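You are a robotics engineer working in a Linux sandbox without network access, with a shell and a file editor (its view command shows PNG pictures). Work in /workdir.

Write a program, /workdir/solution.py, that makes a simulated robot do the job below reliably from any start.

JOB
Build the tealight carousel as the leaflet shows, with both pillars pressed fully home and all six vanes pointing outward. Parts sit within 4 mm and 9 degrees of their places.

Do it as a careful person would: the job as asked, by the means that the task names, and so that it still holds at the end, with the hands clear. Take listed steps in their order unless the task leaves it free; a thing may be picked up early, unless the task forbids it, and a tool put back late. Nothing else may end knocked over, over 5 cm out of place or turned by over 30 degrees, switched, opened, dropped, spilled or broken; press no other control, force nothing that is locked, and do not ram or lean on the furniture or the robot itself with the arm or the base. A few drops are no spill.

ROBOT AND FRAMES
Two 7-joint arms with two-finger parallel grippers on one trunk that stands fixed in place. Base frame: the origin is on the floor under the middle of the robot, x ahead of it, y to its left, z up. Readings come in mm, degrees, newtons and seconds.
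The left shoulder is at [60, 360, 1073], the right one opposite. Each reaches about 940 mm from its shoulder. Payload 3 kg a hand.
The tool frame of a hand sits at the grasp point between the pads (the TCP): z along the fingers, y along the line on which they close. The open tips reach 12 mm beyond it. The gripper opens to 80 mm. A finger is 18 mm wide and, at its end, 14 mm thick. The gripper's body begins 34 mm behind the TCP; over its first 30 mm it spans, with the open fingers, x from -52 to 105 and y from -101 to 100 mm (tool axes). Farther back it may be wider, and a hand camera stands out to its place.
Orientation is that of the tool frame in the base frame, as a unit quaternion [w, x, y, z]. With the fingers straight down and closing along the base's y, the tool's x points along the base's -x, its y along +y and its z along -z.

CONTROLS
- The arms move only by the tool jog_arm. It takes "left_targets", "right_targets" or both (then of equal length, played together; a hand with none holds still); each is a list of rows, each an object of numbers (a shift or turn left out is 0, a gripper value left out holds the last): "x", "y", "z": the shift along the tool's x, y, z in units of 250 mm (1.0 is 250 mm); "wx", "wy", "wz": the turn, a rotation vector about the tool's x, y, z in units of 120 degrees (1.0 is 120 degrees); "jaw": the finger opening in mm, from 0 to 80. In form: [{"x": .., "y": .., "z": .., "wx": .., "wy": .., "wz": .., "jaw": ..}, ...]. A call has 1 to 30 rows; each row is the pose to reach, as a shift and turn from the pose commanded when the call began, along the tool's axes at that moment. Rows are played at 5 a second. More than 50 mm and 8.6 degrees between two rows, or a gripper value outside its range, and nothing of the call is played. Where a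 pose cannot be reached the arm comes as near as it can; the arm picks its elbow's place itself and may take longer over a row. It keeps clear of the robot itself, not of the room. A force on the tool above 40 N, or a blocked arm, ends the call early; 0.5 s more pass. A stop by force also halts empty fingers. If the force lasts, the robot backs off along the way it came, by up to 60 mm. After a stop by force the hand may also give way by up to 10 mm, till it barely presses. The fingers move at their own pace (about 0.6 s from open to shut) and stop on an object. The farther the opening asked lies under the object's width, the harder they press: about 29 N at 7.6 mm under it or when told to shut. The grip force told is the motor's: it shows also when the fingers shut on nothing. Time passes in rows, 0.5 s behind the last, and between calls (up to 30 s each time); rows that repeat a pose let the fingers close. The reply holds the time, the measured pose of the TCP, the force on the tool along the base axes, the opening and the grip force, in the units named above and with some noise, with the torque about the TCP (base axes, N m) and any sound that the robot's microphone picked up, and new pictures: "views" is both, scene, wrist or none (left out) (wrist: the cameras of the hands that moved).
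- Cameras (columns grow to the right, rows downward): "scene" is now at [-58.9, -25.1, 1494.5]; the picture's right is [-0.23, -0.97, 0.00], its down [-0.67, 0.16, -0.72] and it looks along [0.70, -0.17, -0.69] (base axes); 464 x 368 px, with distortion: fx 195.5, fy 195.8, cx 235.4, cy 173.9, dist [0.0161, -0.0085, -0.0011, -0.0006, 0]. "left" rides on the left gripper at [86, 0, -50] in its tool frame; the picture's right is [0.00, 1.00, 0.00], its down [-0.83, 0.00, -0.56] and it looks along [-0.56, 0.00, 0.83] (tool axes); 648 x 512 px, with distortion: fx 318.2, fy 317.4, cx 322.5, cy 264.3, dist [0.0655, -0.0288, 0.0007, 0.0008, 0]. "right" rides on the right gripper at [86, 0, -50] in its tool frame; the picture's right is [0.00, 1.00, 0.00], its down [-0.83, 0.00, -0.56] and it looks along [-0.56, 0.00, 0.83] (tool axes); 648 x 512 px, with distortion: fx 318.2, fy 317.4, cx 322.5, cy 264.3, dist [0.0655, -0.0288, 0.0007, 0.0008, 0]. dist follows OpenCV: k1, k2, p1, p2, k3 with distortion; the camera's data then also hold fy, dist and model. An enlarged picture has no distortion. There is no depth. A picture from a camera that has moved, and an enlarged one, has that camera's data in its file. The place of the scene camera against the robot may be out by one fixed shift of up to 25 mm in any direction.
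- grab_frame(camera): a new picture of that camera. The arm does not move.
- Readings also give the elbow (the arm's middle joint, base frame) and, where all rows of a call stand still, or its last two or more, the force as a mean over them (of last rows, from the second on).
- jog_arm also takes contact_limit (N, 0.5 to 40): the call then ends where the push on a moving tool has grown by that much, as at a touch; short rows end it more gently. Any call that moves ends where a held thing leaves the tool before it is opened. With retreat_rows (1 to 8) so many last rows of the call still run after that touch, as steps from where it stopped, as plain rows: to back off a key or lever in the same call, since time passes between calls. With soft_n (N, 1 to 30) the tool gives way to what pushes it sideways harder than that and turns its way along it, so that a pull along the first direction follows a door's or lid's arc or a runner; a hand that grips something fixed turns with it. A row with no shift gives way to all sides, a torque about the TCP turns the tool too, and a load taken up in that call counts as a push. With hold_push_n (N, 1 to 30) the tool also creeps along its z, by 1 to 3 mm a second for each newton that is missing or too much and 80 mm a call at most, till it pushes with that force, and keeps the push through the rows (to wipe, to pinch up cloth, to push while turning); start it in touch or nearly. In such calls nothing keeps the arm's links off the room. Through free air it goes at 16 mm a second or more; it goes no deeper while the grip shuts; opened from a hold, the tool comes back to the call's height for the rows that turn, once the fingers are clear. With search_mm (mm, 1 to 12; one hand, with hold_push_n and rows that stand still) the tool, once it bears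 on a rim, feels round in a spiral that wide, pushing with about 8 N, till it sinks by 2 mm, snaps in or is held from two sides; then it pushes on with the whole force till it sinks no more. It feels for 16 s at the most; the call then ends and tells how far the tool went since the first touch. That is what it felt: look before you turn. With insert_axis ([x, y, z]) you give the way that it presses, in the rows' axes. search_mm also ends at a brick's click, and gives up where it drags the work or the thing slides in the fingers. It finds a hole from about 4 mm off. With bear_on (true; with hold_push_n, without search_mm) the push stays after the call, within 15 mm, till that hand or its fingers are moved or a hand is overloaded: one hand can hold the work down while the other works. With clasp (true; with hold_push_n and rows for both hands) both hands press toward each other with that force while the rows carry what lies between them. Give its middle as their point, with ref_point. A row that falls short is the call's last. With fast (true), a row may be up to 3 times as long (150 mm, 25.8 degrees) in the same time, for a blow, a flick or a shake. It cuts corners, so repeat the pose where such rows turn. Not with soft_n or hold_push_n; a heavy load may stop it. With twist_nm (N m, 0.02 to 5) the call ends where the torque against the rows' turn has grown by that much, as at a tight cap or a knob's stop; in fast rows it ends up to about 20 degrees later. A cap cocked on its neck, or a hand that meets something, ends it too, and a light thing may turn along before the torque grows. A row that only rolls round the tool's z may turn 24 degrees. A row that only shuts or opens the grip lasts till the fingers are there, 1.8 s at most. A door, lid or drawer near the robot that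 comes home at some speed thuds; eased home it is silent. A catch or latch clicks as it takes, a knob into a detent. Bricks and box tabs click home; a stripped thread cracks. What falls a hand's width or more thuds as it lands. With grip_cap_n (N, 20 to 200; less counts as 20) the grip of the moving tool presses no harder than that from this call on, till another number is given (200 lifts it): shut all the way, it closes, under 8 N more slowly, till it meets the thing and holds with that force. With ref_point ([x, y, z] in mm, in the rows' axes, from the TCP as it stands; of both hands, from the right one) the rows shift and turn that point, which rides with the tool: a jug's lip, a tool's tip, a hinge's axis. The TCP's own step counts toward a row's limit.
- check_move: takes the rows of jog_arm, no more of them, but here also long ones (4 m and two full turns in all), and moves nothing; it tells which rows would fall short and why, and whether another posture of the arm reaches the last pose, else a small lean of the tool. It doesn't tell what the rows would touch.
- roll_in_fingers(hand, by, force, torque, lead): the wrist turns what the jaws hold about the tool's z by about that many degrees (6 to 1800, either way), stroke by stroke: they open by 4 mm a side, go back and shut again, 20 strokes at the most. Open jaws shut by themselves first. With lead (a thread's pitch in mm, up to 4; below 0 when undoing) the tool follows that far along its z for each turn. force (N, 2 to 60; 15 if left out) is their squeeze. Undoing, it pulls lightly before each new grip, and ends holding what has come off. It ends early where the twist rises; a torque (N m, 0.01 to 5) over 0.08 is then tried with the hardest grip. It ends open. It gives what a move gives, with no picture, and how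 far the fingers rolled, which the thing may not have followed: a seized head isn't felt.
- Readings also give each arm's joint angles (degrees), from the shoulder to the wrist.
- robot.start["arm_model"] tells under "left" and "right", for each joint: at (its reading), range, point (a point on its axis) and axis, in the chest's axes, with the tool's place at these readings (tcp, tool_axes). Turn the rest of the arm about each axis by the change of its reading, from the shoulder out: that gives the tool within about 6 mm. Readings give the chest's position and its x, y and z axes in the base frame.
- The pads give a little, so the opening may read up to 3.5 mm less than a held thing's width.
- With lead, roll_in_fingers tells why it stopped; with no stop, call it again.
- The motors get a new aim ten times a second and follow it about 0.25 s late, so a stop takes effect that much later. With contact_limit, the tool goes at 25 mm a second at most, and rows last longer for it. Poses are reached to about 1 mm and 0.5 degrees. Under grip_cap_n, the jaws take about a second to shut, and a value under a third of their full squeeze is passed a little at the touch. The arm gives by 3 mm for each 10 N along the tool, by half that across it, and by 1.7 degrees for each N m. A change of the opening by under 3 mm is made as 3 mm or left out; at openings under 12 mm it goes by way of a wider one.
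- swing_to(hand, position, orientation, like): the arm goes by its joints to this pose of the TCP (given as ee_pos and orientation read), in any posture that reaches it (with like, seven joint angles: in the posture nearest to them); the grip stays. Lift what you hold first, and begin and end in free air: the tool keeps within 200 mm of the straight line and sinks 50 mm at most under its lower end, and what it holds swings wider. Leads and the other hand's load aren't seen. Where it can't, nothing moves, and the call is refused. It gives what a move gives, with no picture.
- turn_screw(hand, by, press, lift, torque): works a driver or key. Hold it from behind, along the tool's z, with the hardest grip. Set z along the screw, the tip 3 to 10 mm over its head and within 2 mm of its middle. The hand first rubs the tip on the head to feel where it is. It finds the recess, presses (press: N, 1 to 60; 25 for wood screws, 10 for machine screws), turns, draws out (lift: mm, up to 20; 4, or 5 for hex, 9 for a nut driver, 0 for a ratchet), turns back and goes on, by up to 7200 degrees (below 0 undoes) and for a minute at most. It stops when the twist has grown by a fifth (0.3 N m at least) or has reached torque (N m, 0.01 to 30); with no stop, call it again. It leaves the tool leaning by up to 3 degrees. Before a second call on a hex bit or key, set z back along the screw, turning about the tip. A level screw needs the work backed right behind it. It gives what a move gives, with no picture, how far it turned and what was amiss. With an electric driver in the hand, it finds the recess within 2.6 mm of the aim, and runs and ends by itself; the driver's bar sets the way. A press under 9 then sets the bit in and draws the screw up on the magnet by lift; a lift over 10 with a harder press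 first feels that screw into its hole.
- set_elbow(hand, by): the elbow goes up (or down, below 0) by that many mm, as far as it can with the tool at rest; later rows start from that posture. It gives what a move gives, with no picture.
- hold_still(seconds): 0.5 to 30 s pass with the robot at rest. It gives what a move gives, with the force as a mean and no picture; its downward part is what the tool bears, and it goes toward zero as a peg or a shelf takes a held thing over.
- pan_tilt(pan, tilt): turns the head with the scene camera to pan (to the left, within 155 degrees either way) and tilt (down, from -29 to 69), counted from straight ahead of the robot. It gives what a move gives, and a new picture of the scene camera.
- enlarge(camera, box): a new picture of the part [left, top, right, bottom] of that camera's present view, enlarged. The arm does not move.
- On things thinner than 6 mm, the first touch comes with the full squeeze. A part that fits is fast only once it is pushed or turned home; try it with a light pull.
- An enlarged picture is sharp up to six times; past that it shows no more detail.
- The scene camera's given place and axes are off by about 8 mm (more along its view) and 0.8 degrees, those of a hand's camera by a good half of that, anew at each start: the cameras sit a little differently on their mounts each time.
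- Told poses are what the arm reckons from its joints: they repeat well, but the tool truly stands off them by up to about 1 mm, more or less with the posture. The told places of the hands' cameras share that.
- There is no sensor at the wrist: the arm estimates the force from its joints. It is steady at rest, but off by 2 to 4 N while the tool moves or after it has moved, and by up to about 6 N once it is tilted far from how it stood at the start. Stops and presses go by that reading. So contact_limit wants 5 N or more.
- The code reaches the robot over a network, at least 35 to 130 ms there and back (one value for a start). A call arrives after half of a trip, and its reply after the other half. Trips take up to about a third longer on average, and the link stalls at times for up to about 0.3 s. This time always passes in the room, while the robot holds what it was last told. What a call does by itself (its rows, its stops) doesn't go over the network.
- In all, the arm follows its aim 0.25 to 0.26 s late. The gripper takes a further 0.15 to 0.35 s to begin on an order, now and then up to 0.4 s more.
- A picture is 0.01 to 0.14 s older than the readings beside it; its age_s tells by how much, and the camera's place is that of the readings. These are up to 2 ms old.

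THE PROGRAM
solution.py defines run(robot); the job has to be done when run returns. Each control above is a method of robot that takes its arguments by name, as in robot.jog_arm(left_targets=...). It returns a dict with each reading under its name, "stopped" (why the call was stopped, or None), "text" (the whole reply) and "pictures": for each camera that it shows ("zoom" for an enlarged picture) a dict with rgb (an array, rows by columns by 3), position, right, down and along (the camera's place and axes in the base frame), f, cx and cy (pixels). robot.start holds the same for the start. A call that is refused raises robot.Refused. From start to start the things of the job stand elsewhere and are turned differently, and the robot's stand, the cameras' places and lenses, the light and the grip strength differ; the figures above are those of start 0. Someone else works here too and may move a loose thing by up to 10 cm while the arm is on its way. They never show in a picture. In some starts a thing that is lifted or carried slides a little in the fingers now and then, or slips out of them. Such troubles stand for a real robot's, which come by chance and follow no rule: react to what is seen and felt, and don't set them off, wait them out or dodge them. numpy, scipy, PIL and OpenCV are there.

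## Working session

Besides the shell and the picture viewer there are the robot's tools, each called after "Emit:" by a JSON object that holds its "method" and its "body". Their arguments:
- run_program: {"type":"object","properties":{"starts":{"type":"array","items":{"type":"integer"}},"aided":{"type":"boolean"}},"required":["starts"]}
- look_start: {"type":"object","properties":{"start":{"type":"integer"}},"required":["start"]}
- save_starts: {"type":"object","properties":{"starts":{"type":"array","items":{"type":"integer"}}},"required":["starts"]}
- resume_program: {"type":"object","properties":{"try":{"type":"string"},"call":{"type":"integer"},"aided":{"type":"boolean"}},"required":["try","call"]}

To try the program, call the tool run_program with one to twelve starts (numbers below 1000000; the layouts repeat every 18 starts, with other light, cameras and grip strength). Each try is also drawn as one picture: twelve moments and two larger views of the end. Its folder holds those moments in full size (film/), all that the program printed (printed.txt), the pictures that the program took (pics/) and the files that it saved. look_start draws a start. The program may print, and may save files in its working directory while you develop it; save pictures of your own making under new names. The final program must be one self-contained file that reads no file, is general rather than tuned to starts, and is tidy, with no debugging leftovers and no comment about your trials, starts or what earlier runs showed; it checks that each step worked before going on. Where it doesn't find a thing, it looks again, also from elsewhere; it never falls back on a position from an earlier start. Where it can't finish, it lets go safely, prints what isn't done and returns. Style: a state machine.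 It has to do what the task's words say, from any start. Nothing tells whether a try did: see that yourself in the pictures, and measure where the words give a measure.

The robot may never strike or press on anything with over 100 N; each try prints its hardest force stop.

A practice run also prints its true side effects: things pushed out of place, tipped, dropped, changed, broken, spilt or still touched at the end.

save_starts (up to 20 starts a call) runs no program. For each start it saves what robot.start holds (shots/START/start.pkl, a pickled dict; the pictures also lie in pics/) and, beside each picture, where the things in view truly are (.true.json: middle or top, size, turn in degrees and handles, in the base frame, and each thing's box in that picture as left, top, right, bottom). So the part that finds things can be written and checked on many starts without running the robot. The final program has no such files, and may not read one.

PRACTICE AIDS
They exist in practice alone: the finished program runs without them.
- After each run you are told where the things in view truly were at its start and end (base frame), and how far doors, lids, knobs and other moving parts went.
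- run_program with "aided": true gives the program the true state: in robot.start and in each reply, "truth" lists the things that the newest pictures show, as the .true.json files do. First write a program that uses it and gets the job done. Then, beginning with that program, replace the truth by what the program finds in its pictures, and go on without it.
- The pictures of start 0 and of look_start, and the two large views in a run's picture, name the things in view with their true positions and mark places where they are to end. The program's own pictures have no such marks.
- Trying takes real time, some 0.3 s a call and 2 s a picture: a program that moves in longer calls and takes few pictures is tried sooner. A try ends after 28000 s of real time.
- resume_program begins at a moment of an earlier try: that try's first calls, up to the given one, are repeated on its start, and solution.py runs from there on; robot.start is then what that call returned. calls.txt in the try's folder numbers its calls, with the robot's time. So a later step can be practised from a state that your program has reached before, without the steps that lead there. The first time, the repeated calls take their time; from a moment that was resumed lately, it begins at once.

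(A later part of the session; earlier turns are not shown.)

```bash
cd /workdir; cat src/h_stock.py
```

```text
# ---------------------------------------------------------------------------------------------------------------------
# The leaflet: which part goes where, in its order
# ---------------------------------------------------------------------------------------------------------------------

RING_DEPTH, PIN_DEPTH, TRUNK_DEPTH, SPINDLE_DEPTH = 4.5, 20.7, 6.0, 15.7
PIN_HEIGHT = PILLAR.corners[:, 2].max() - PILLAR_HEIGHT
KIT = {BASE: 1, BEAM: 1, PILLAR: 2, TURNTABLE: 1, HUB: 1, TEALIGHT: 4, FINIAL: 2, TREE: 2, VANE: 6}


class Seat:
    """The place of a part on the part in the parent seat. The depth is how far the two slide into each other."""

    def __init__(self, shape, parent=None, place=HERE, depth=0.0):
        self.shape, self.parent, self.place, self.depth = shape, parent, place, depth
        self.guides, self.gates, self.children = [parent], [depth], []
        self.part, self.pressed = None, False
        if parent:
            parent.children.append(self)

    @property
    def done(self):
        return self.part is not None and (self.pressed or self.shape is not PILLAR)

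    def fill(self, part):
        if self.part:
            self.part.seat = None
        self.part, self.pressed = part, self.pressed and part is self.part
        if part:
            part.seat = self

    def pose(self, height=0.0):
        """The pose of its part at that height over home."""
        return self.parent.part.pose @ self.place @ shift(height * Z)

    def sights(self):
        """The points that have to be in view while the part goes in."""
        return carry(self.pose(self.depth), [(0, 0, 2), (0, 0, 25)])

    def misfit(self, pose):
        """How far aside, how high and how askew a part at this pose is."""
        spins = GRASPS[self.shape].spins
        steps = step_between(self.pose() @ spins, pose)
        step = steps[length(steps[:, 3:]).argmin()]
        return length(step[:2]), step[2], length(step[3:5] if spins is ALL_ROUND else step[3:])

    def holds(self, part):
        aside, height, askew = self.misfit(part.pose)
        return aside < 2.5 and askew < 7 and -3 < height < (self.depth if self.shape is PILLAR else 2.5)


class BeamSeat(Seat):
    """The beam first passes the spindle's tip, wherever that leans, and then the pins of the pillars."""

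    def __init__(self, base, turntable, pillars):
        place = shift((BASE_TOP + PILLAR_HEIGHT) * Z)
        super().__init__(BEAM, base, place, SPINDLE_TOP - PIN_DEPTH - PILLAR_HEIGHT)
        self.guides, self.gates = [turntable, *pillars], [self.depth, PIN_HEIGHT]

    def pose(self, height=0.0):
        turntable, *pillars = (seat.part for seat in self.guides)
        pins = np.array([carry(pillar.pose, (PILLAR_HEIGHT + PIN_HEIGHT) * Z)[0] for pillar in pillars])
        along = unit((pins[1] - pins[0]) * (1, 1, 0))
        pose = frame(along, np.cross(Z, along), Z, pins.mean(0) + (height - PIN_HEIGHT) * Z)
        if height > self.depth - 15:
            pose[:2, 3] = carry(turntable.pose, SPINDLE_TOP * Z)[0, :2]
        return pose

    def sights(self):
        pins = carry(self.pose(), [(x, 0, z) for x in (-PILLAR_X, 0, PILLAR_X) for z in (4, PIN_HEIGHT + 2)])
        return np.vstack([pins, super().sights()])


def leaflet():
    base = Seat(BASE)
    tealights = [Seat(TEALIGHT, base, shift((*ring, BASE_TOP + RING_HEIGHT - RING_DEPTH)), RING_DEPTH) for ring in RINGS]
    turntable = Seat(TURNTABLE, base, shift((BASE_TOP - PIN_DEPTH) * Z) @ about(Z, 90.0), PIN_DEPTH)
    trees = [Seat(TREE, turntable, shift((x, 0, DISC_TOP - TRUNK_DEPTH)), TRUNK_DEPTH) for x in (-TREE_X, TREE_X)]
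    pillars = [Seat(PILLAR, base, shift((x, 0, BASE_TOP)), -PILLAR.corners[:, 2].min()) for x in (-PILLAR_X, PILLAR_X)]
    beam = BeamSeat(base, turntable, pillars)
    finials = [Seat(FINIAL, pillar, shift((PILLAR_HEIGHT + BEAM_TOP) * Z), PIN_HEIGHT - BEAM_TOP) for pillar in pillars]
    hub = Seat(HUB, turntable, shift((SPINDLE_TOP - SPINDLE_DEPTH) * Z) @ about(Z, 90.0), SPINDLE_DEPTH)
    vanes = [Seat(VANE, hub, place, -VANE.corners[:, 2].min()) for place in VANE_SEATS]
    return [base, *tealights, turntable, *trees, *pillars, beam, *finials, hub, *vanes]


# ---------------------------------------------------------------------------------------------------------------------
# Taking stock: where everything is
# ---------------------------------------------------------------------------------------------------------------------

USUAL_TOP = 740.0
IN_REACH = np.array([(530, -660), (980, 200.0)])
SURE, SEEN = 0.8, 0.58

# How far a thing may be from where it is thought to be.
FIXED, RESTING, LET_GO = (0.01,) * 6, (3, 3, 0.8, 2, 2, 6), (1.5, 1.5, 1.5, 4, 4, 4)
IN_FINGERS = (1.5, 0.4, 1.5, 0.7, 6, 0.7)
BUILT_IN = {BASE: (1.5, 1.5, 0.4, 0.1, 0.1, 1), TURNTABLE: (1, 1, 0.5, 1, 1, 5), PILLAR: (1, 1, 0.5, 0.4, 0.4, 0.01),
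            HUB: (1.5, 1.5, 0.8, 2, 2, 5)}

# Hand, place of the tool, its turn and its lean: first counted from the robot, then from the racks.
FIRST_LOOKS = [("left", (640, 180, 1050), 0, 0), ("right", (630, -160, 1050), 0, 0),
               ("right", (630, -380, 1050), 0, 0), ("left", (640, 0, 1050), 0, 0)]
CLOSER_LOOKS = [("left", (5, 155, 310), 180, 15), ("left", (-35, 125, 310), -90, 0), ("right", (-15, -435, 300), 0, 0),
                ("right", (-35, -355, 310), -88, 0), ("right", (-25, -205, 310), 88, 0)]


class Stock:
    """Keeps the cell's knowledge of the bench in step with the pictures."""

    def __init__(self, cell, seats):
        self.cell, self.seats, self.surveys = cell, seats, 0

    def survey(self):
        """Looks over the whole bench, from other places each time, and accounts for all parts."""
        cell = self.cell
        views = self.overlook(FIRST_LOOKS, np.zeros(3))
        calibrated = bool(cell.fixtures)
        if not calibrated:
            for hand in cell.hands:
                self.learn_camera(hand, [view for view in views if view.hand == hand.name])
            self.find_bench(views)
        views += self.overlook(CLOSER_LOOKS, origin(cell.fixtures[0].pose))
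        self.surveys += 1
        self.confirm(views)
        self.assign(views)
        for shape in KIT:
            while self.is_missing(shape) and self.find(shape, views):
                if not calibrated and shape in (BASE, PILLAR, HUB):
                    self.calibrate(views)
        if not calibrated:
            self.calibrate(views)
        self.assign(views)

    def overlook(self, looks, anchor):
        cell, views = self.cell, []
        for name, place, yaw, lean in looks:
            hand = getattr(cell, name)
            jitter = RANDOM.uniform(-1, 1, 6) * (30, 30, 0, 0, 0, 25) * min(self.surveys, 1)
            tool = nudged(shift(anchor + place) @ about(Y, -lean) @ about(Z, yaw) @ DOWNWARD, jitter)
            posture = cell.clear_posture(hand, tool)
            if posture is not None and cell.try_travel(hand, posture):
                view = cell.look(hand)
                view.blockers += [Body(holder.load.shape, holder.load.pose) for holder in cell.hands if holder.load]
                view.pads = Body(OPEN_PADS, hand.tool)
                views.append(view)
        return views

    @staticmethod
    def learn_camera(hand, views):
        """Finds the camera's colour cast from the mat, and roughly its true place from the hand's own pads."""
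        spots = np.column_stack([RANDOM.uniform((570, -500), (900, 50), (3000, 2)), np.full(3000, USUAL_TOP)])
        pixels = [view.project(spots)[0] for view in views]
        tones = [sample(view.rgb, at[None])[0, view.shows(at)] for view, at in zip(views, pixels)]
        hand.cast = np.median(chroma(np.concatenate(tones)), axis=0)
        told, tries = [view.pose for view in views], []
        for offset in shift(list(itertools.product((-6, 0, 6), repeat=3))):
            for view, pose in zip(views, told):
                view.pose, view.cast = pose @ offset, hand.cast
            support, errors = fit({view.pads: FIXED for view in views}, views, [], (4.0, 2.0, 1.0), mounts=True)
            tries.append((sum(support.values()), offset @ errors[hand.name]))
        error = max(tries, key=lambda tried: tried[0])[1]
        hand.mount_error = hand.mount_error @ error
        for view, pose in zip(views, told):
            view.pose = pose @ error

    def find_bench(self, views):
        found = search(RACKS, views, [], IN_REACH, shift(USUAL_TOP * Z))
        if found.score < SURE - 0.2:
            self.surveys += 1
            raise Mishap("the racks are not in sight")
        self.cell.fixtures = [Body(shape, found.pose) for shape in (RACKS, BENCH, SURROUNDINGS)]
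        self.calibrate(views)

    def calibrate(self, views):
        """Fits the cameras' places on the hands together with all that has been found."""
        cell, racks = self.cell, self.cell.fixtures[0]
        evidence = [Evidence(view, RACKS, cell.parts) for view in views]
        racks.pose = max((on_edges(RACKS, racks.pose @ shift(x * X), views, evidence, cell.parts, (3, 3, 2, 0.1, 0.1, 1))
                          for x in (-8, 0, 8)), key=lambda find: find.score).pose
        loose = {body: (5, 5, 4, 0.1, 0.1, 3) if body.shape in (RACKS, BASE) else (4, 4, 3, 2, 2, 5)
                 for body in [racks] + cell.parts} | {view.pads: FIXED for view in views}
        errors = fit(loose, views, cell.scene(), (6.0, 3.0, 2.0, 1.2), mounts=True)[1]
        for hand in cell.hands:
            hand.mount_error = hand.mount_error @ errors[hand.name]
        for view in views:
            view.pose = view.pose @ errors[view.hand]
        cell.top = np.percentile([carry(body.pose, body.shape.corners)[:, 2].min() for body in [racks] + cell.parts], 35)
        for body in cell.fixtures:
            body.pose = shift((*origin(racks.pose)[:2], cell.top))

    def find(self, shape, views):
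        """Adds the likeliest further part of this shape, if the views leave little doubt of it."""
        cell = self.cell
        area = origin(cell.fixtures[0].pose)[:2] + np.array([(-260, -620), (185, 200)])
        found = search(shape, views, cell.at_rest(), area, cell.fixtures[0].pose)
        if found.score > SURE:
            cell.parts.append(Body(shape, found.pose))
        return found.score > SURE

    def confirm(self, views):
        """Fits the parts where they were last seen, and forgets those that are no longer there."""
        cell = self.cell
        built = [seat.part for seat in self.seats if seat.part]
        for part in built + [part for part in cell.parts if part not in built and part.grip is None]:
            if part.shape is BASE and not self.is_there(part, views):
                part.move_to(search(BASE, views, cell.at_rest(*built), IN_REACH, cell.fixtures[0].pose).pose)
            if part.seat and part.shape in (BASE, TURNTABLE, HUB):
                self.align(part, views)
            if not self.is_there(part, views):
                cell.parts.remove(part)

    def is_there(self, part, views):
        """Whether the views show the part's outline. If so, it is fitted to that."""
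        before = part.pose
        seen = fit({part: BUILT_IN.get(part.shape, RESTING) if part.seat else RESTING}, views, self.cell.at_rest(),
                   (4.0, 2.0, 1.0))[0][part] > SEEN
        if not seen:
            part.move_to(before)
        return seen

    def align(self, part, views):
        """Finds how a round part is turned: by what is built on it, or else by its holes."""
        riders = [rider for rider in part.riders if rider.shape in (TEALIGHT, TREE, VANE)]
        if riders:
            evidence = [Evidence(view, riders[0].shape, self.cell.at_rest(*riders)) for view in views]
            yaws = np.arange(-180, 180.0)
            poses = part.pose @ about(Z, yaws)
            scores = np.mean([rating(rider.shape, poses @ inverse(part.pose) @ rider.pose, evidence, 4.0)
                              for rider in riders], 0)
            part.move_to(poses[(scores - 0.03 * (yaws != 0) - np.abs(yaws) / 1800).argmax()])
        else:
            part.move_to(spun(part.shape, part.pose, views))

    def assign(self, views):
        """Tells from the parts' poses which seats are filled, and looks in the open ones for parts that are missing."""
        cell = self.cell
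        for seat in self.seats:
            parts = [part for part in cell.at_rest() if part.shape is seat.shape]
            if seat.parent:
                ready = all(guide.part for guide in seat.guides)
                parts = [part for part in parts if ready and seat.holds(part)]
                if ready and not parts and self.is_missing(seat.shape):
                    part = Body(seat.shape, seat.pose())
                    parts = [part] if self.is_there(part, views) and seat.holds(part) else []
                    cell.parts += parts
            seat.fill(parts[0] if parts else None)

    def is_missing(self, shape):
        return sum(part.shape is shape for part in self.cell.parts) < KIT[shape]

    def measure(self, loose, hands, points, reach=3.0):
        """Fits the loose parts to close-ups of the points, as the first of the hands reckons. Returns their support."""
        cell = self.cell
        views = [cell.look(hand, points) for hand in hands]
        drift = {hand.name: 1.2 for hand in hands[1:]} | {hands[0].name: 0.05}
        for part in loose:
            if not part.seat:
                catch_up(part, loose[part], views, cell.scene(), drift)
        support = fit(loose, views, cell.scene(), np.geomspace(reach, 0.6, 3), drift)[0]
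        for hand in cell.hands:
            if hand.load in loose:
                hand.take(hand.load)
        return support
```

```bash
cd /workdir; cat src/i_machine.py; cat dev/hook.py
```

```text
# ---------------------------------------------------------------------------------------------------------------------
# The state machine
# ---------------------------------------------------------------------------------------------------------------------

HOVER, NEAR = 25.0, 4.0
TOUCH, PRESS, DRAG_PUSH = 8.0, 30.0, 5.0
AWKWARD = 10.0
MOST_PICKS, MOST_MISHAPS = 10, 25
# Where the parts that spin freely are taken to turn them: height and width.
SPIN_GRIPS = {TURNTABLE: (SPINDLE_TOP - 6, 5.6), HUB: (HUB_TOP + 25, 16.0)}


def around(point, radius):
    return point + radius * np.concatenate([np.eye(3), -np.eye(3)])


class Builder:
    """Each state is a method that does one step, checks it and returns the next state."""

    def __init__(self, robot):
        self.cell = Cell(robot)
        self.seats = leaflet()
        self.stock, self.planner = Stock(self.cell, self.seats), Planner(self.cell)
        self.seat = self.hand = self.plan = self.outlook = None
        self.picks, self.spins, self.mishaps, self.inspected = {}, {}, 0, False

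    def run(self):
        state = self.survey
        while state:
            try:
                state = state()
            except Mishap as mishap:
                print(f"While in state '{state.__name__}': {mishap}.")
                self.mishaps += 1
                state = self.recover if self.mishaps < MOST_MISHAPS else self.finish

    # States

    def survey(self):
        self.stock.survey()
        if not self.seats[0].part:
            raise Mishap("the base is not in sight")
        self.inspected = True
        return self.choose

    def choose(self):
        """Settles on the next step of the leaflet."""
        cell = self.cell
        seat = self.seat = self.next_seat()
        if seat and not seat.part:
            self.outlook = self.planner.outlook(seat.shape, seat.pose(), seat.depth + HOVER)
        for hand in cell.hands:
            if hand.load:
                self.hand = hand
                return self.route
        if seat is None:
            return self.survey if not self.inspected else self.spin if self.spin_needed() else self.finish
        if seat.part:
            return self.press
        if self.spin_needed():
            return self.spin
        self.picks[seat] = self.picks.get(seat, 0) + 1
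        if self.picks[seat] > MOST_PICKS:
            return self.finish
        parts = [part for part in cell.parts if part.shape is seat.shape and not part.seat]
        if not parts:
            raise Mishap(f"no {seat.shape.name} is in sight")
        goals = [other.pose() for other in self.seats if other.shape is seat.shape and not other.part]
        self.plan = self.planner.next_pick(parts, goals, self.outlook[0])
        if self.plan.cost > min(costs.min() for costs in self.outlook[0].values()) + AWKWARD:
            drag = self.planner.drag(self.plan.part, self.outlook[0])
            if drag.cost < min(self.plan.cost, BLOCKED):
                self.plan = drag
                return self.drag
        if self.plan.cost >= BLOCKED:
            raise Mishap(f"there is no way to get at a {seat.shape.name}")
        return self.approach

    def approach(self):
        """Brings the open hand before the part, and looks whether that lies as it was thought to."""
        cell, pick = self.cell, self.plan
        hand, part, expected = pick.hand, pick.part, pick.part.pose @ pick.approach
        cell.set_jaws(hand, pick.opening + PLAY)
        self.go_near(hand, backed(expected), pick.posture)
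        self.look_at(hand, part)
        self.hand, self.inspected = hand, False
        return self.choose if length(step_between(expected, part.pose @ pick.approach)) > 6 else self.grasp

    def drag(self):
        """Pulls a flat part out of a corner."""
        cell, (_, touch, pull) = self.cell, self.plan
        hand, part = touch.hand, touch.part
        cell.set_jaws(hand, 0)
        self.go_near(hand, backed(part.pose @ touch.approach), touch.posture)
        self.look_at(hand, part)
        cell.slide_freely(hand, raised(part.pose @ touch.approach, 3.0), 5.0, contact_limit=TOUCH)
        cell.press_down(hand, DRAG_PUSH, np.zeros(3), 8)
        cell.press_down(hand, DRAG_PUSH, pull, 25)
        part.pose = shift(pull) @ part.pose
        cell.slide(hand, raised(hand.tool, DRAG_LIFT), 5.0)
        cell.slide(hand, backed(hand.tool, BACK_OFF - DRAG_LIFT))
        self.look_at(hand, part)
        return self.choose

    def grasp(self):
        cell, pick, hand, part = self.cell, self.plan, self.hand, self.plan.part
        self.planner.failures.append(part.pose @ pick.approach)
        self.close_on(hand, part, pick.approach, pick.width)
        part.pose = hand.tool @ inverse(pick.grip)
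        hand.take(part)
        cell.slide_freely(hand, raised(hand.tool), 8.0)
        roll, _, twist = np.abs(rotvec(inverse(pick.grip) @ pick.approach))
        self.look_at_load(hand, np.add(IN_FINGERS, (0, roll / 20, 0, roll / 4, 0, twist / 4)))
        self.planner.failures.pop()
        return self.route

    def route(self):
        """Chooses for the load between its seat, a stop on the table and the other hand."""
        planner, hand, seat = self.planner, self.hand, self.seat
        shape, other = hand.load.shape, self.cell.other(hand)
        if seat is None or seat.shape is not shape or seat.part:
            options = [(planner.stop(hand, np.zeros(len(shape.usual))), self.put_down)]
        else:
            held, lying = self.outlook
            spins = GRASPS[shape].spins
            needs_spin = (shape in SPIN_GRIPS) * (heading(spins).round() % (360 / max(shape.symmetry, 1)) != 0)
            options = [(planner.seating(hand, seat.pose() @ spins, 3.0 * needs_spin, seat.depth + HOVER), self.insert)]
            if STOP_COST + lying.min(initial=np.inf) < options[0][0].cost:
                options.append((planner.stop(hand, lying), self.put_down))
            if SWAP_COST + held[other].min() < min(plan.cost for plan, _ in options):
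                options.append((planner.swap(hand, held), self.hand_over))
        self.plan, state = min(options, key=lambda option: option[0].cost)
        if self.plan.cost >= BLOCKED:
            raise Mishap(f"there is no way on for the {shape.name}")
        return state

    def put_down(self):
        hand, move = self.hand, self.plan
        self.go_near(hand, raised(move.pose) @ hand.grip, move.posture)
        self.look_at_load(hand)
        self.cell.slide(hand, raised(move.pose, -0.3) @ hand.grip, 4.0, contact_limit=TOUCH)
        self.let_go(hand)
        return self.choose

    def hand_over(self):
        cell, swap, giver, part = self.cell, self.plan, self.hand, self.hand.load
        taker = cell.other(giver)
        cell.set_jaws(taker, swap.width + PLAY)
        cell.travel(giver, swap.giver)
        cell.travel(taker, swap.taker)
        support = self.stock.measure({part: (2, 2, 2, 2, 6, 2)}, [taker, giver], around(part.centre, part.shape.radius + 5))
        if support[part] < 0.3:
            raise Mishap(f"the {part.shape.name} can't be made out between the hands")
        self.close_on(taker, part, swap.grip, swap.width)
        giver.drop()
        taker.take(part)
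        self.hand = taker
        self.open_and_leave(giver)
        self.look_at_load(taker)
        cell.park(giver)
        return self.route

    def insert(self):
        """Lines the load up over each gate of its seat and lowers it through, feeling for anything in the way."""
        cell, hand, seat, move = self.cell, self.hand, self.seat, self.plan
        spin = inverse(seat.pose()) @ move.pose

        def tool_at(height):
            return seat.pose(height) @ spin @ hand.grip

        def left_to_go():
            return seat.misfit(hand.load.pose)[1]

        if seat.shape is BEAM:
            # From straight above, the beam hides its pins from the hand's own camera.
            self.go_near(hand, shift(-50 * X) @ tool_at(seat.depth + HOVER) @ shift(35 * X), move.posture)
            self.stock.measure({guide.part: BUILT_IN[guide.shape] for guide in seat.guides}, [hand], seat.sights())
        self.go_near(hand, tool_at(seat.depth + HOVER), move.posture)
        self.post_observer(hand, move.posture)
        self.measure_seat(hand.load, seat.depth + HOVER / 2)
        for gate, goal in zip(seat.gates, [gate + NEAR for gate in seat.gates[1:]] + [-0.8]):
            for _ in range(4):
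                for _ in range(3):
                    cell.slide_freely(hand, tool_at(gate + NEAR), 5.0, contact_limit=2 * TOUCH)
                    self.measure_seat(hand.load, gate)
                    if length(step_between(seat.pose(gate + NEAR) @ spin, hand.load.pose) * (1, 1, 0, 0.4, 0.4, 0.2)) < 0.7:
                        break
                if goal > 0:
                    cell.slide(hand, tool_at(gate - 8), 2.0, contact_limit=TOUCH)
                if goal < 0 or left_to_go() < gate - 6:
                    cell.slide(hand, tool_at(goal), 2.0, contact_limit=TOUCH * (2 if seat.shape is PILLAR else 1))
                if left_to_go() < max(goal, 0) + (seat.depth / 2 if seat.shape is PILLAR else 1.5):
                    break
            else:
                cell.slide(hand, tool_at(seat.depth + HOVER))
                raise Mishap(f"the {seat.shape.name} won't go in")
        return self.release

    def release(self):
        cell, hand, seat, part = self.cell, self.hand, self.seat, self.hand.load
        self.let_go(hand)
        self.measure_seat(part, 0.0)
        if not seat.holds(part):
            raise Mishap(f"the {seat.shape.name} doesn't sit right")
        seat.fill(part)
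        return self.choose

    def press(self):
        """Presses the pillar home with a fingertip on its pin."""
        cell, seat = self.cell, self.seat
        self.picks[seat] = self.picks.get(seat, 0) + 1
        if self.picks[seat] > MOST_PICKS:
            return self.finish
        pick = self.planner.poke(seat.part, (PILLAR_HEIGHT + PIN_HEIGHT) * Z)
        if pick.cost >= BLOCKED:
            raise Mishap("there is no way to get at the top of the pillar")
        hand = self.hand = pick.hand
        cell.set_jaws(hand, 0)
        self.go_near(hand, backed(seat.part.pose @ pick.approach), pick.posture)
        cell.slide_freely(hand, backed(seat.part.pose @ pick.approach, 3.0), 8.0, contact_limit=TOUCH)
        cell.press_down(hand, PRESS, np.zeros(3), 20)
        seat.part.pose = seat.pose(np.clip(seat.misfit(hand.tool @ inverse(pick.grip))[1], 0, seat.depth))
        cell.slide(hand, backed(hand.tool, BACK_OFF + 20))
        self.post_observer(hand, hand.posture)
        self.measure_seat(seat.part, 0.0)
        seat.pressed = seat.misfit(seat.part.pose)[1] < 0.8
        self.inspected = False
        return self.choose

    def spin(self):
        """Turns the turntable or the hub on its axis."""
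        cell, (seat, degrees) = self.cell, self.spin_needed()
        part, self.spins[seat] = seat.part, self.spins.get(seat, 0) + 1
        degrees, pick = min(((way, self.planner.spin(part, *SPIN_GRIPS[part.shape], way))
                             for way in {degrees, degrees - 360 * np.sign(degrees) * (abs(degrees) > 120)}),
                            key=lambda option: option[1].cost)
        if pick.cost >= BLOCKED:
            raise Mishap(f"there is no way to turn the {part.shape.name}")
        hand = self.hand = pick.hand
        cell.set_jaws(hand, pick.width + PLAY)
        self.go_near(hand, backed(part.pose @ pick.grip), pick.posture)
        points = around(carry(part.pose, HUB_TOP * Z)[0], 50)
        self.stock.measure({part: BUILT_IN[part.shape]}, [hand], np.vstack([points, origin(part.pose @ pick.grip)]))
        self.close_on(hand, part, pick.grip, pick.width)
        start, tool = part.pose, hand.tool
        for share in (0.5, 1):
            cell.slide_freely(hand, tool @ about(Z, -share * degrees))
        part.move_to(start @ about(Z, degrees))
        self.open_and_leave(hand)
        self.stock.measure({part: BUILT_IN[part.shape]}, [hand], points)
        self.inspected = False
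        return self.choose

    def recover(self):
        """Gets the hands out of whatever they were in the middle of."""
        cell = self.cell
        for hand in cell.hands:
            if not hand.load and cell.gap(hand) < PLAY / 2 + 2:
                self.open_and_leave(hand)
            for _ in range(4):
                if cell.gap(hand) < PLAY / 2:
                    cell.slide(hand, raised(hand.tool, 20.0), 5.0, contact_limit=2 * TOUCH)
        return self.survey

    def finish(self):
        for hand in self.cell.hands:
            try:
                if hand.load:
                    self.hand, self.plan = hand, self.planner.stop(hand, np.zeros(len(hand.load.shape.usual)))
                    if self.plan.cost < BLOCKED:
                        self.put_down()
                self.cell.park(hand)
            except Mishap as mishap:
                print(f"While clearing the hands: {mishap}.")
        missing = [seat.shape.name for seat in self.seats if not seat.done]
        print("Not in place: " + ", ".join(missing) + "." if missing else "The carousel is built.")

    # What the states share

    def next_seat(self):
        """An open seat of the leaflet's first unfinished step.

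        Of the trees' seats it is the nearer one, of the vanes' the one that least overhangs the way to the loose vanes.
        """
        seats = [seat for seat in self.seats if not seat.done]
        seats = [seat for seat in seats if seat.shape is seats[0].shape]
        spots = [part.centre - 60 * X for part in self.cell.at_rest() if part.shape is VANE and not part.seat]

        def drawback(seat):
            if seat.shape is VANE:
                return sum(np.exp(-length((carry(seat.pose(), 80 * X)[0] - spot)[:2]) / 60) for spot in spots)
            return seat.pose()[0, 3] if seat.shape is TREE else 0

        return min(seats, key=drawback, default=None)

    def spin_needed(self):
        """The seat whose part has to be turned before the next step, and by how much.

        A tree's hole has to face the robot. Before the hub goes on and at the end, the leaflet's picture counts.
        """
        shape = self.seat.shape if self.seat else None
        if shape in (TREE, HUB, None):
            seat = self.seat.parent if shape else self.seats[-1].parent
            degrees = heading(inverse(seat.part.pose) @ seat.pose()) + np.arange(0, 360, 90 if shape is TREE else 360 / seat.shape.symmetry)
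            degrees = (degrees + 180) % 360 - 180
            costs = (seat.part.pose @ about(Z, degrees) @ self.seat.place)[:, 0, 3] if shape is TREE else np.abs(degrees)
            if abs(degrees[costs.argmin()]) > (15 if shape is TREE else 3) and self.spins.get(seat, 0) < 4:
                return seat, degrees[costs.argmin()]
        return None

    def go_near(self, hand, tool, posture):
        """Brings the tool to a pose near the one that it has in the posture."""
        self.cell.travel(hand, hand.arm.solve(tool[None], posture[None])[0][0], posture)

    def close_on(self, hand, part, approach, width):
        self.cell.slide_freely(hand, part.pose @ approach, 5.0, contact_limit=TOUCH)
        self.cell.set_jaws(hand, 0)
        if not width - 4.5 < hand.opening < width + 3:
            raise Mishap(f"the {hand.name} fingers stand at {hand.opening:.1f} mm, not on the {part.shape.name}")

    def let_go(self, hand):
        hand.drop()
        self.open_and_leave(hand)

    def open_and_leave(self, hand):
        self.cell.set_jaws(hand, min(hand.opening + PLAY, 80))
        self.cell.slide(hand, backed(hand.tool), 8.0)

    def look_at(self, hand, part):
        if self.stock.measure({part: RESTING}, [hand], around(part.centre, part.shape.radius + 5), 5.0)[part] < 0.4:
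            raise Mishap(f"the {part.shape.name} is not where it was")

    def look_at_load(self, hand, slack=IN_FINGERS):
        part = hand.load
        if self.stock.measure({part: slack}, [hand], around(part.centre, part.shape.radius + 5))[part] < 0.3:
            raise Mishap(f"the {part.shape.name} doesn't lie in the fingers as it should")

    def post_observer(self, hand, posture):
        """Brings the other hand's camera to where it sees the seat from the side."""
        seat, observer = self.seat, self.cell.other(hand)
        leaving = hand.arm.solve(backed(hand.arm.forward(posture))[None], posture[None])[0][0]
        vantages = self.planner.vantage(observer, seat.sights(), seat.part, [posture, leaving])
        if not any(self.cell.try_travel(observer, vantage) for vantage in vantages):
            raise Mishap(f"the {observer.name} camera can't get a view")

    def measure_seat(self, part, height):
        """Measures the part against what bears it, with both cameras."""
        seat, hand = self.seat, self.hand
        loose = {guide.part: BUILT_IN[guide.shape] for guide in seat.guides}
        loose[part], reach = (IN_FINGERS, 3.0) if hand.load else (LET_GO, 5.0)
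        points = np.vstack([around(origin(seat.pose(height)), 45), seat.sights(), carry(part.pose, part.shape.corners)])
        support = self.stock.measure(loose, [hand, self.cell.other(hand)], points, reach)
        if support.pop(part) < 0.3:
            raise Mishap(f"the {part.shape.name} is not where it should be")
        if max(support.values()) < 0.3:
            raise Mishap(f"the place for the {part.shape.name} is not where it was")


def run(robot):
    Builder(robot).run()
# ---- dev hook: log, overlays, checkpoints ----
import pickle, time, os, base64
np.set_printoptions(precision=1, suppress=True, linewidth=220)
class DEV: most = 0; calls = 0; n = 0; t = 0; b = None; stop = None; resume = None; pics = True; t0 = time.time(); cpu = 0
def f1(v): return '[' + ' '.join('%.1f' % x for x in np.ravel(v)) + ']'
def log(*a): print('%3d %4.0fs' % (DEV.calls, DEV.t), *a)
class Proxy:
    def __init__(s, r): s._r = r; s.start = r.start; s.Refused = r.Refused
    def __getattr__(s, name):
        def f(**k):
            try: rep = getattr(s._r, name)(**k)
            except s.Refused as e:
                log('   REFUSED', name, str(e)[:120], {a: np.round(b, 2).tolist() for a, b in k.items() if a in ('position', 'orientation', 'like')}, [(h.name, f1(h.posture)) for h in DEV.b.cell.hands]); raise
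            DEV.calls += 1; DEV.t = rep.get('t', DEV.t)
            if rep.get('stopped'): log('   STOP', name, rep['stopped'][:110].replace('the force on the tool changed by as much as was asked', 'contact').split(';')[0])
            DEV.last = rep
            return rep
        return f
_fit = fit
def fit(loose, views, scene, reaches=(3.0, 1.2, 0.6), drift=None, mounts=False):
    before = {b: b.pose for b in loose}; piv = {b: b.pivot for b in loose}
    out = _fit(loose, views, scene, reaches, drift, mounts)
    if drift and DEV.b and not isinstance(reaches, tuple):
        DEV.n += 1; s = DEV.b.seat; txt = []
        for b in loose:
            txt.append('%s %.2f %s' % (b.shape.name[:4], out[0][b], f1(step_between(HERE, inverse(piv[b]) @ b.pose @ inverse(before[b]) @ piv[b]))))
            if s and b.shape is s.shape and length(origin(b.pose) - origin(s.pose())) < 120: txt[-1] += ' misfit ' + f1(s.misfit(b.pose))
        log('   m%03d' % DEV.n, ' | '.join(txt), 'drift', f1(step_between(views[-1].pose, views[-1].fitted)[:3]) if len(views) > 1 else '')
        ims = []
        for v in views:
            keep, v.pose = v.pose, v.fitted; im = np.clip(v.rgb[..., ::-1] * 1.2, 0, 255).astype('u1').copy()
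            for b in loose:
                pts = outline(b, v, scene, 300)[0]
                if len(pts):
                    for x, y in v.project(carry(b.pose, pts))[0]: cv2.circle(im, (int(x * 16), int(y * 16)), 9, (255, 255, 0), -1, cv2.LINE_AA, 4)
            v.pose = keep; im = im[::-1, ::-1].copy(); cv2.putText(im, 'm%d %s' % (DEV.n, v.hand), (4, 18), 0, 0.6, (0, 255, 255), 1); ims.append(cv2.resize(im, (648, 512)))
        cv2.imwrite('m%03d.jpg' % DEV.n, np.hstack(ims), [1, 88])
        if DEV.pics:
            pickle.dump(dict(loose=[(b.shape.name, before[b], b.grip, loose[b], b.pose) for b in loose], scene=[(b.shape.name, b.pose) for b in scene if b not in loose], reaches=reaches, drift=drift,
                views=[dict(jpg=cv2.imencode('.webp', v.rgb.astype('u1'), [cv2.IMWRITE_WEBP_QUALITY, 97])[1], f=v.focal, cx=v.middle[0], cy=v.middle[1], pose=v.pose, hand=v.hand, cast=v.cast) for v in views],
                hands=[(h.name, h.tool, h.opening) for h in DEV.b.cell.hands]), open('m%03d.pkl' % DEV.n, 'wb'))
    return out
_slide = Cell.slide
def slide(self, hand, goal, stride=20.0, **g):
    f0 = hand.force; r = _slide(self, hand, goal, stride, **g); e = step_between(goal, hand.tool)
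    if r or length(e) > 1.0 or length(hand.force - f0) > 5 or stride <= 2: log('   slide', hand.name, 'off', f1(e), 'F', f1(f0), f1(hand.force))
    return r
Cell.slide = slide
def snapshot(b):
    c = b.cell
    return dict(start=DEV.start, hands=[(h.mount_error, h.cast) for h in c.hands], anchor=c.fixtures[0].pose, parts=[(p.shape.name, p.pose) for p in c.parts],
                seats=[(c.parts.index(s.part) if s.part else None, s.pressed) for s in b.seats], calls=DEV.calls, n=DEV.n)
def pack(v): return dict(jpg=cv2.imencode('.webp', v.rgb.astype('u1'), [cv2.IMWRITE_WEBP_QUALITY, 97])[1], f=v.focal, cx=v.middle[0], cy=v.middle[1], pose=v.pose, hand=v.hand, cast=v.cast,
                        blockers=[(b.shape.name, b.pose, [(l.corners) for l in b.shape.lumps]) for b in v.blockers])
_confirm = Stock.confirm
def confirm(self, views):
    pickle.dump(dict(cp=snapshot(DEV.b), views=[pack(v) for v in views], held=[i for i, p in enumerate(self.cell.parts) if p.grip is not None]), open('sv%03d.pkl' % DEV.calls, 'wb'))
    before = {p: p.pose for p in self.cell.parts}; _confirm(self, views)
    if before: log('   confirm: gone', [(p.shape.name, f1(origin(q))) for p, q in before.items() if p not in self.cell.parts], 'moved', [(p.shape.name, f1(step_between(before[p], p.pose))) for p in self.cell.parts if length(origin(p.pose) - origin(before[p])) > 2])
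Stock.confirm = confirm
_search = search
def search(shape, *a, **k):
    f = _search(shape, *a, **k)
    if f.score < 1.1 or DEV.b.stock.surveys > 1: log('   search', shape.name, 'colour %.2f edges %.2f doubt %.2f' % f[1:], f1(origin(f.pose)), 'tilt %.0f' % angle(f.pose[:3, 2], Z))
    return f
def wrap(name):
    f = getattr(Builder, name)
    def g(self):
        c = self.cell; DEV.b = self; extra = ''
        if name == 'choose' and not any(h.load for h in c.hands):
            pickle.dump(snapshot(self), open('cp%03d.pkl' % DEV.calls, 'wb'))
            if DEV.stop and DEV.stop(self): log('dev stop'); return None
        if name == 'recover' and self.mishaps > DEV.most: log('dev stop: mishaps'); return None
        p = self.plan
        if name == 'approach':
            tool = p.part.pose @ p.approach
            extra = '%s %s cost %.1f at %s tilt %.0f w %.1f skew %s part tilt %.0f' % (p.hand.name, p.part.shape.name, p.cost, f1(origin(tool)), angle(tool[:3, 2], -Z), p.width, f1(rotvec(inverse(p.grip) @ p.approach)), angle(p.part.pose[:3, 2], Z))
        if name == 'drag': extra = '%s %s cost %.1f at %s pull %s' % (p.touch.hand.name, p.touch.part.shape.name, p.cost, f1(origin(p.touch.part.pose @ p.touch.approach)), f1(p.pull))
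        if name in ('insert', 'put_down', 'hand_over'): extra = '%s cost %.1f opening %.1f' % (self.hand.name, p.cost, self.hand.opening)
        if name not in ('choose', 'route', 'grasp', 'release'): log(name.upper(), extra)
        r = f(self)
        if name == 'survey': log('   parts', len(c.parts), 'seated', sum(s.part is not None for s in self.seats), 'top %.1f' % c.top, f1(origin(c.fixtures[0].pose)))
        if name == 'finish':
            for q in c.parts: log('  ', q.shape.name, f1(q.centre), 'tilt %.1f yaw %.1f' % (angle(q.pose[:3, 2], Z), heading(q.pose))) if not q.seat or q.shape in (BASE, TURNTABLE, HUB) else 0
        return r
    g.__name__ = name; setattr(Builder, name, g)
for _n in 'survey choose drag approach grasp route put_down hand_over insert release press spin recover finish'.split(): wrap(_n)
def run(robot):
    robot = Proxy(robot); cp = DEV.resume and pickle.loads(base64.b64decode(DEV.resume))
    if cp: robot.start = cp['start']
    DEV.start = {k: v for k, v in robot.start.items() if k not in ('pictures', 'text')}
    DEV.start['pictures'] = {k: dict(p, rgb=np.zeros(p['rgb'].shape[:2] + (0,), 'u1')) for k, p in robot.start['pictures'].items()}
    b = Builder(robot)
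    if cp:
        c = b.cell; DEV.calls, DEV.n = cp['calls'], cp['n']; SH = {S.name: S for S in KIT}
        for h, (m, k) in zip(c.hands, cp['hands']): h.mount_error, h.cast = m, k
        c.fixtures = [Body(S, cp['anchor']) for S in (RACKS, BENCH, SURROUNDINGS)]; c.top = cp['anchor'][2, 3]; c.parts = [Body(SH[n], p) for n, p in cp['parts']]
        for s, (i, pr) in zip(b.seats, cp['seats']): s.fill(None if i is None else c.parts[i]); s.pressed = pr
        c.settle(); b.stock.surveys = 1; real = b.survey
        def first(): b.survey = real; return b.choose
        b.survey = first
    if 'prepare' in globals(): prepare(b)
    b.run(); log('end; real %.0f s, cpu %.0f s, mishaps %d' % (time.time() - DEV.t0, time.process_time(), b.mishaps))
```

```bash
cd /workdir; cat dev/lg.py | head -30; grep -n "tree" runs/020_start11/printed.txt | sed -n 1,60p | cut -c1-220; grep -n -A3 "STOP" runs/020_start11/printed.txt | grep slide | cut -c1-160 | head -40
```

```text
"""lg.py RUN [a b]: anomalies, or the lines of calls a..b"""
import sys,re,glob
for d in sorted(glob.glob('/workdir/runs/'+sys.argv[1]+'*')):
    L=open(d+'/printed.txt').read().split('\n'); print('==',d[14:]); n=0; cur=''
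    for l in L:
        m=re.match(r' *(\d+) +\d+s (.*)',l)
        if m: n=int(m[1])
        s=re.sub(r' *(\d+) +\d+s +',r'\1 ',l,count=1); s=re.sub(r'-?\b0\.0\b(?!\d)','0',s)
        if len(sys.argv)>2:
            if int(sys.argv[2])<=n<=int(sys.argv[3]): print(s[:230])
            continue
        if m and m[2].startswith('APPROACH'): cur=m[2].split()[2]
        sup=[float(x) for x in re.findall(r'[a-z]{3,4} (\d\.\d\d) \[',l)]
        if l.startswith('While') or 'Not in' in l or 'built' in l or 'Error' in l or 'end;' in l or 'dev stop' in l or 'DRAG' in l: print(n,s[:130])
        elif 'STOP' in l and 'contact' not in l: print(cur,s[:130])
        elif 'STOP' in l and cur!='pillar': print(cur,s.replace('jog_arm stopped ','')[:70])
        elif sup and min(sup)<0.55: print(s[:170])
        elif 'confirm' in l and 'gone [] moved []' not in l: print(s[:250])
60:198  312s APPROACH right tree cost 1.5 at [640.2 75.7 781.3] tilt 20 w 21.0 skew [0.0 -0.0 0.0] part tilt 0
61:204  322s    m033 tree 0.99 [0.4 0.1 0.2 -0.4 -0.3 -0.2] drift 
62:209  330s    m034 tree 0.85 [-0.1 0.0 -0.7 0.0 2.1 0.0] drift 
64:216  338s    m035 turn 0.98 [-0.2 0.0 -0.1 -0.1 -0.1 0.2] | tree 0.82 [0.3 0.0 -0.2 -0.0 0.6 0.0] misfit [0.7 31.6 0.5] drift [-0.0 -0.2 0.0]
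65:220  342s    m036 turn 0.98 [0.2 -0.1 -0.1 0.0 0.0 0.3] | tree 0.75 [-0.2 0.0 0.1 -0.0 0.3 0.0] misfit [0.5 10.3 0.1] drift [0.1 -0.1 -0.0]
67:226  349s    m037 turn 0.97 [-0.1 0.1 0.1 0.2 -1.3 -0.6] | tree 0.94 [-0.5 0.1 -0.2 -0.4 -1.5 -0.3] misfit [0.5 0.8 0.8] drift [-0.3 -0.1 -0.0]
71:239  372s APPROACH right tree cost 1.5 at [638.7 -57.1 780.9] tilt 29 w 21.0 skew [-0.0 0.0 -0.0] part tilt 1
72:245  385s    m040 tree 0.93 [0.4 -0.6 0.9 -0.8 -0.0 -0.6] drift 
74:250  393s    m041 tree 0.89 [-0.1 0.1 0.5 -0.1 -0.4 0.0] drift 
76:256  402s    m042 turn 0.97 [0.3 -0.0 0.1 -0.1 0.1 0.2] | tree 0.90 [-0.1 -0.0 0.3 -0.0 0.1 0.0] misfit [0.3 30.4 0.2] drift [0.2 0.1 0.2]
77:260  406s    m043 turn 0.96 [-0.0 0.1 -0.1 -0.0 0.1 0.4] | tree 0.82 [-0.2 -0.0 0.2 -0.1 -0.2 0.1] misfit [0.5 10.6 0.5] drift [0.2 0.1 0.1]
80:265  410s    m044 turn 0.96 [0.1 0.1 0.1 0.0 0.2 -0.1] | tree 0.82 [-0.1 -0.0 0.0 -0.1 0.4 0.1] misfit [0.9 9.1 0.5] drift [0.3 0.1 0.2]
81:269  412s    m045 turn 0.96 [-0.1 -0.1 0.0 0.0 -0.0 -0.1] | tree 0.82 [0.0 0.0 0.0 -0.1 0.4 0.0] misfit [0.4 10.1 0.5] drift [0.2 0.1 0.2]
84:274  417s    m046 turn 0.94 [0.1 -0.1 0.0 0.4 0.1 0.5] | tree 0.81 [-0.3 -0.0 0.0 0.0 0.8 -0.0] misfit [0.9 9.9 0.7] drift [0.3 0.0 0.3]
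85:278  420s    m047 turn 0.97 [-0.1 0.1 -0.2 0.0 -0.0 0.1] | tree 0.81 [-0.0 -0.0 0.0 0.0 0.2 -0.0] misfit [0.3 10.6 0.3] drift [0.2 0.1 0.2]
88:283  424s    m048 turn 0.96 [0.2 -0.1 0.2 -0.1 0.4 0.4] | tree 0.81 [-0.1 0.0 0.0 0.0 0.5 -0.0] misfit [0.5 9.9 0.1] drift [0.3 0.0 0.3]
92:While in state 'insert': the tree won't go in.
98:318  477s    m049 turn 0.97 [0.6 -0.3 0.3 -0.1 0.1 0.1] | tree 0.89 [-0.5 -0.0 0.5 0.0 0.3 -0.0] misfit [1.0 30.2 0.2] drift [0.1 -0.2 0.2]
100:322  481s    m050 turn 0.95 [0.0 0.2 -0.1 -0.0 0.0 0.1] | tree 0.84 [-0.1 -0.0 0.0 0.0 -0.1 -0.0] misfit [0.6 10.2 0.0] drift [0.1 -0.0 0.0]
101:326  484s    m051 turn 0.97 [0.2 -0.1 0.0 0.0 0.0 -0.0] | tree 0.84 [0.0 -0.0 -0.0 0.0 -0.0 -0.0] misfit [0.4 10.2 0.1] drift [0.2 -0.1 0.1]
103:332  491s    m052 turn 0.95 [0.1 -0.3 0.1 -0.3 -1.3 -0.0] | tree 0.95 [-0.5 -0.3 0.1 -0.1 -1.4 0.0] misfit [0.3 0.6 0.2] drift [0.2 -0.3 0.1]
29-105  170s    slide right off [0.1 -0.3 0.4 0.1 -0.0 0.2] F [-3.3 1.2 1.2] [-3.8 2.0 2.9]
79-261  408s    slide right off [0.7 0.6 6.8 0.2 -0.2 0.2] F [-2.0 2.4 0.6] [-4.7 1.9 1.7]
83-270  415s    slide right off [0.1 -0.1 5.6 -0.4 0.1 -0.2] F [-5.6 0.4 -0.4] [-5.0 1.1 -0.7]
87-279  422s    slide right off [-0.1 -0.2 5.9 -0.0 0.3 0.1] F [-2.6 2.8 0.2] [-3.7 0.4 2.3]
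90-284  427s    slide right off [-0.7 0.0 4.9 -0.0 -0.0 -0.2] F [-2.9 1.4 -0.3] [-4.4 1.1 -0.5]
91-285  428s    slide right off [-0.1 0.8 0.6 -0.0 -0.0 -0.2] F [-4.4 1.1 -0.5] [-3.6 0.6 1.4]
251-823 1275s    slide right off [6.3 5.7 15.6 0.5 -1.4 0.8] F [-3.8 1.4 2.8] [-2.1 1.8 4.5]
```

```bash
cd /workdir; cat dev/ed.py; cat dev/par.sh; cat dev/dry.py; cat dev/t18.py | head -50
```

```text
def sub(f,a,b):
    f=f if '/' in f else [p for p in __import__('glob').glob('/workdir/src/'+f+'_*.py')][0]
    t=open(f).read(); assert t.count(a)==1,(f,a,t.count(a)); open(f,'w').write(t.replace(a,b))
#!/bin/bash
# par.sh script "args A" "args B"
export OMP_NUM_THREADS=1 OPENBLAS_NUM_THREADS=1; cd /workdir
python3 $1 $2 > dev/a.log 2>&1 & python3 $1 $3 > dev/b.log 2>&1; wait; cat dev/a.log dev/b.log | sed 's/np.float..//g' | cut -c1-${W:-900}
# the real Builder on stored layouts, with a kinematic stand-in for the robot and perfect sight
import glob,pickle,sys,time,os
for _f in sorted(glob.glob('/workdir/src/*.py')): exec(compile(open(_f).read(),_f,'exec'))
if 'PRE' in os.environ: exec(open(os.environ['PRE']).read())
SH={S.name:S for S in list(KIT)+[RACKS]}; OUT=[]; G={}
MOV=['pad','fing','root']*2+['palm','nub','link7','pilot','cam','stalk','upper','elbow','fore','fore2','wr','wr2']+['load']*9
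def desc(tool): return '(%d,%d,%d|%d°)'%(*origin(tool),angle(tool[:3,2],-Z))
class R:
    Refused=KeyError
    def __init__(s,st): s.start=st
def setp(h,q,tool=None):
    h.posture=q; h.tool=h.arm.forward(q) if tool is None else tool
    if h.load: h.load.pose=h.tool@inverse(h.grip)
def swing(c,h,stops):
    for q in stops: setp(h,q); G['legs']+=1
def jog(c,h,tools,**k):
    q=h.posture; qs=[]
    if 'hold_push_n' in k: tools=shift(-1.5*Z)@tools
    for t in tools:
        q2,ok=h.arm.solve(t[None],q[None],4); q=q2[0]; qs.append(q)
        if length(origin(h.arm.forward(q))-origin(t))>3: OUT.append('!short%.0f'%length(origin(h.arm.forward(q))-origin(t))); break
    b=G['b']; p=b.plan; skip=[getattr(p,'part',None),G.get('last')]; o=c.other(h)
    bodies=c.at_rest(*skip); names=[x.shape.name for x in bodies for l in x.shape.lumps]; S=h.solids(np.array(qs),h.opening)
    ot=joined([x.solids for x in bodies]+[o.solids(o.posture,o.opening)]); names+=['other']*30
    g=clearances(S,ot)
    if g.min()<0.5:
        i,j=np.unravel_index(g.argmin(),g.shape); m=clearances(Solids(ot.poses[None,j:j+1],ot.halves[j:j+1],ot.roundings[j:j+1]),Solids(S.poses[i],S.halves,S.roundings))[0].argmin()
        OUT.append('!%s:%s-%s%.1f'%(G['state'],MOV[m],names[j],g.min()))
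    setp(h,q,tools[-1])
def set_jaws(c,h,w):
    h.opening=w or G['w']
_close=Builder.close_on
def close_on(b,h,part,a,w): G['w']=w; _close(b,h,part,a,w); G['w']=0
Builder.close_on=close_on
def survey(st):
    c=st.cell
    if not c.fixtures:
        lay=pickle.load(open(f"dev/lay{G['s']}.pkl",'rb')); a=origin(lay[0][1]).copy(); a[0]=795; a[2]=740
        c.fixtures=[Body(S,shift(a)) for S in (RACKS,BENCH,SURROUNDINGS)]; c.top=740; c.parts=[Body(SH[n],p) for n,p in lay[1:]]; st.assign([])
    for name,place,yaw,lean in FIRST_LOOKS[1:]:
        h=getattr(c,name); q=c.clear_posture(h,shift(place)@DOWNWARD)
        if q is not None: c.try_travel(h,q)
Cell.swing=swing; Cell.jog=jog; Cell.set_jaws=set_jaws; Stock.survey=survey; Stock.measure=lambda st,loose,*a,**k:{b:1.0 for b in loose}
def wrap(name):
    f=getattr(Builder,name)
    def g(b):
        G['state']=name; p=b.plan; t=time.time()
        if name=='approach':
            OUT.append('\n  '*int(p.cost>4)+'|%s:%s%.1f'%(p.part.shape.name[:2],p.hand.name[0].upper(),p.cost)+(desc(p.part.pose@p.approach)+'pt%d w%d r%d t%d'%(angle(p.part.pose[:3,2],Z),p.width,*rotvec(inverse(p.grip)@p.approach)[::2]) if p.cost>2.5 else '')); G['last']=p.part
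        if name in('put_down','hand_over') or name=='insert' and p.cost>2.5: OUT.append('%s%.1f'%(name[:4],p.cost))
        if name=='drag': OUT.append('\n  |DRAG %s %s%.1f %s pull %s'%(p.touch.part.shape.name,p.touch.hand.name[0],p.cost,desc(p.touch.part.pose@p.touch.approach),p.pull.round())); G['last']=p.touch.part
        if name=='spin': OUT.append('spin'); G['last']=b.spin_needed()[0].part
        if name=='press': G['last']=b.seat.part
        if name=='recover' and b.mishaps>2: return None
        r=f(b)
        if time.time()-t>10: OUT.append('[%s %ds]'%(name,time.time()-t))
        return r
    g.__name__=name; setattr(Builder,name,g)
for n in 'survey choose drag approach grasp route put_down hand_over insert release press spin recover finish'.split(): wrap(n)
_print=print
def print(*a,**k): OUT.append('<%s>'%' '.join(map(str,a)))
import re
for s in map(int,sys.argv[1:]):
    OUT.clear(); G.update(s=s,legs=0); T0=time.time(); b=G['b']=Builder(R(pickle.load(open(f'shots/{s}/start.pkl','rb')))); b.run()
    _print(s,'%ds legs%d'%(time.time()-T0,G['legs']),re.sub(r'\|\w\w:R[012]\.\d (?=\||\n|<)','',' '.join(OUT)),flush=True)
exec(open('/workdir/dev/t11.py').read().replace('st.assign()','st.assign([])'))
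def best(cell,part,h,mk_grips,dim,lim,label,opening):
    bodies=cell.at_rest(part); names=[f'{b.shape.name}{i}' for b in bodies for i in range(len(b.shape.lumps))]; others=joined([b.solids for b in bodies])
    def ev(P):
        T=part.pose@mk_grips(P); sc=np.full(len(P),-999.); Q=np.zeros((len(P),7)); k=np.flatnonzero(h.arm.may_reach(T)&(T[:,2,2]<0.05))
        if len(k):
            q,ok=h.arm.solve(T[k],rounds=24); k,q=k[ok],q[ok]; Q[k]=q
            if len(k): sc[k]=clearances(h.solids(q,opening(P[k])),others,25.).min(1)
        return sc,Q,T
    P=RANDOM.uniform(lim[:,0],lim[:,1],(40000,dim)); sc,Q,T=ev(P)
    for size in(.1,.07,.05,.03,.02,.01):
        k=np.argsort(-sc)[:60]; P=np.repeat(P[k],20,0); n=RANDOM.normal(size=P.shape)*size*(lim[:,1]-lim[:,0]); n[::20]=0; P=np.clip(P+n,lim[:,0],lim[:,1]); sc,Q,T=ev(P)
    i=sc.argmax(); S=h.solids(Q[i:i+1],opening(P[i:i+1])); g=clearances(S,others,25.)[0]
    txt=[]
    for j in np.argsort(g)[:4]:
        mm=clearances(Solids(others.poses[None,j:j+1],others.halves[j:j+1],others.roundings[j:j+1]),Solids(S.poses[0],S.halves,S.roundings),25.)[0].argmin(); txt.append('%s-%s %.1f'%(MOV[mm],names[j],g[j]))
    print(label,'gap %.1f'%sc[i],P[i].round(),'z',T[i,:3,2],'x',T[i,:3,0],Q[i].round(),txt,flush=True)
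def rnd(z,depth): return lambda P: shift(z*Z)@about(Z,P[:,0])@frame(-X,Y,-Z)@about(Y,P[:,1])@about(X,P[:,2])@shift(-depth*Z)
for s,xy,z,d,w in((6,(908,100),34,7,21),(6,(908,100),47,8,15),(11,(880,81),11,8,38)):
    if str(s) not in sys.argv: continue
    cell,seats,pl=mk(s); part=at(cell,*xy)
    if s==6: cell.parts=[p for p in cell.parts if p.shape not in(TURNTABLE,TEALIGHT)]
    else: print(cell.left.arm.low,cell.left.arm.high)
    for roll in(22,40): best(cell,part,cell.left,rnd(z,d),3,np.array([(0,360),(-90,90),(-roll,roll)]),f'{s} z{z} roll{roll}',lambda P:w+8+abs(P[:,2])/4)
```

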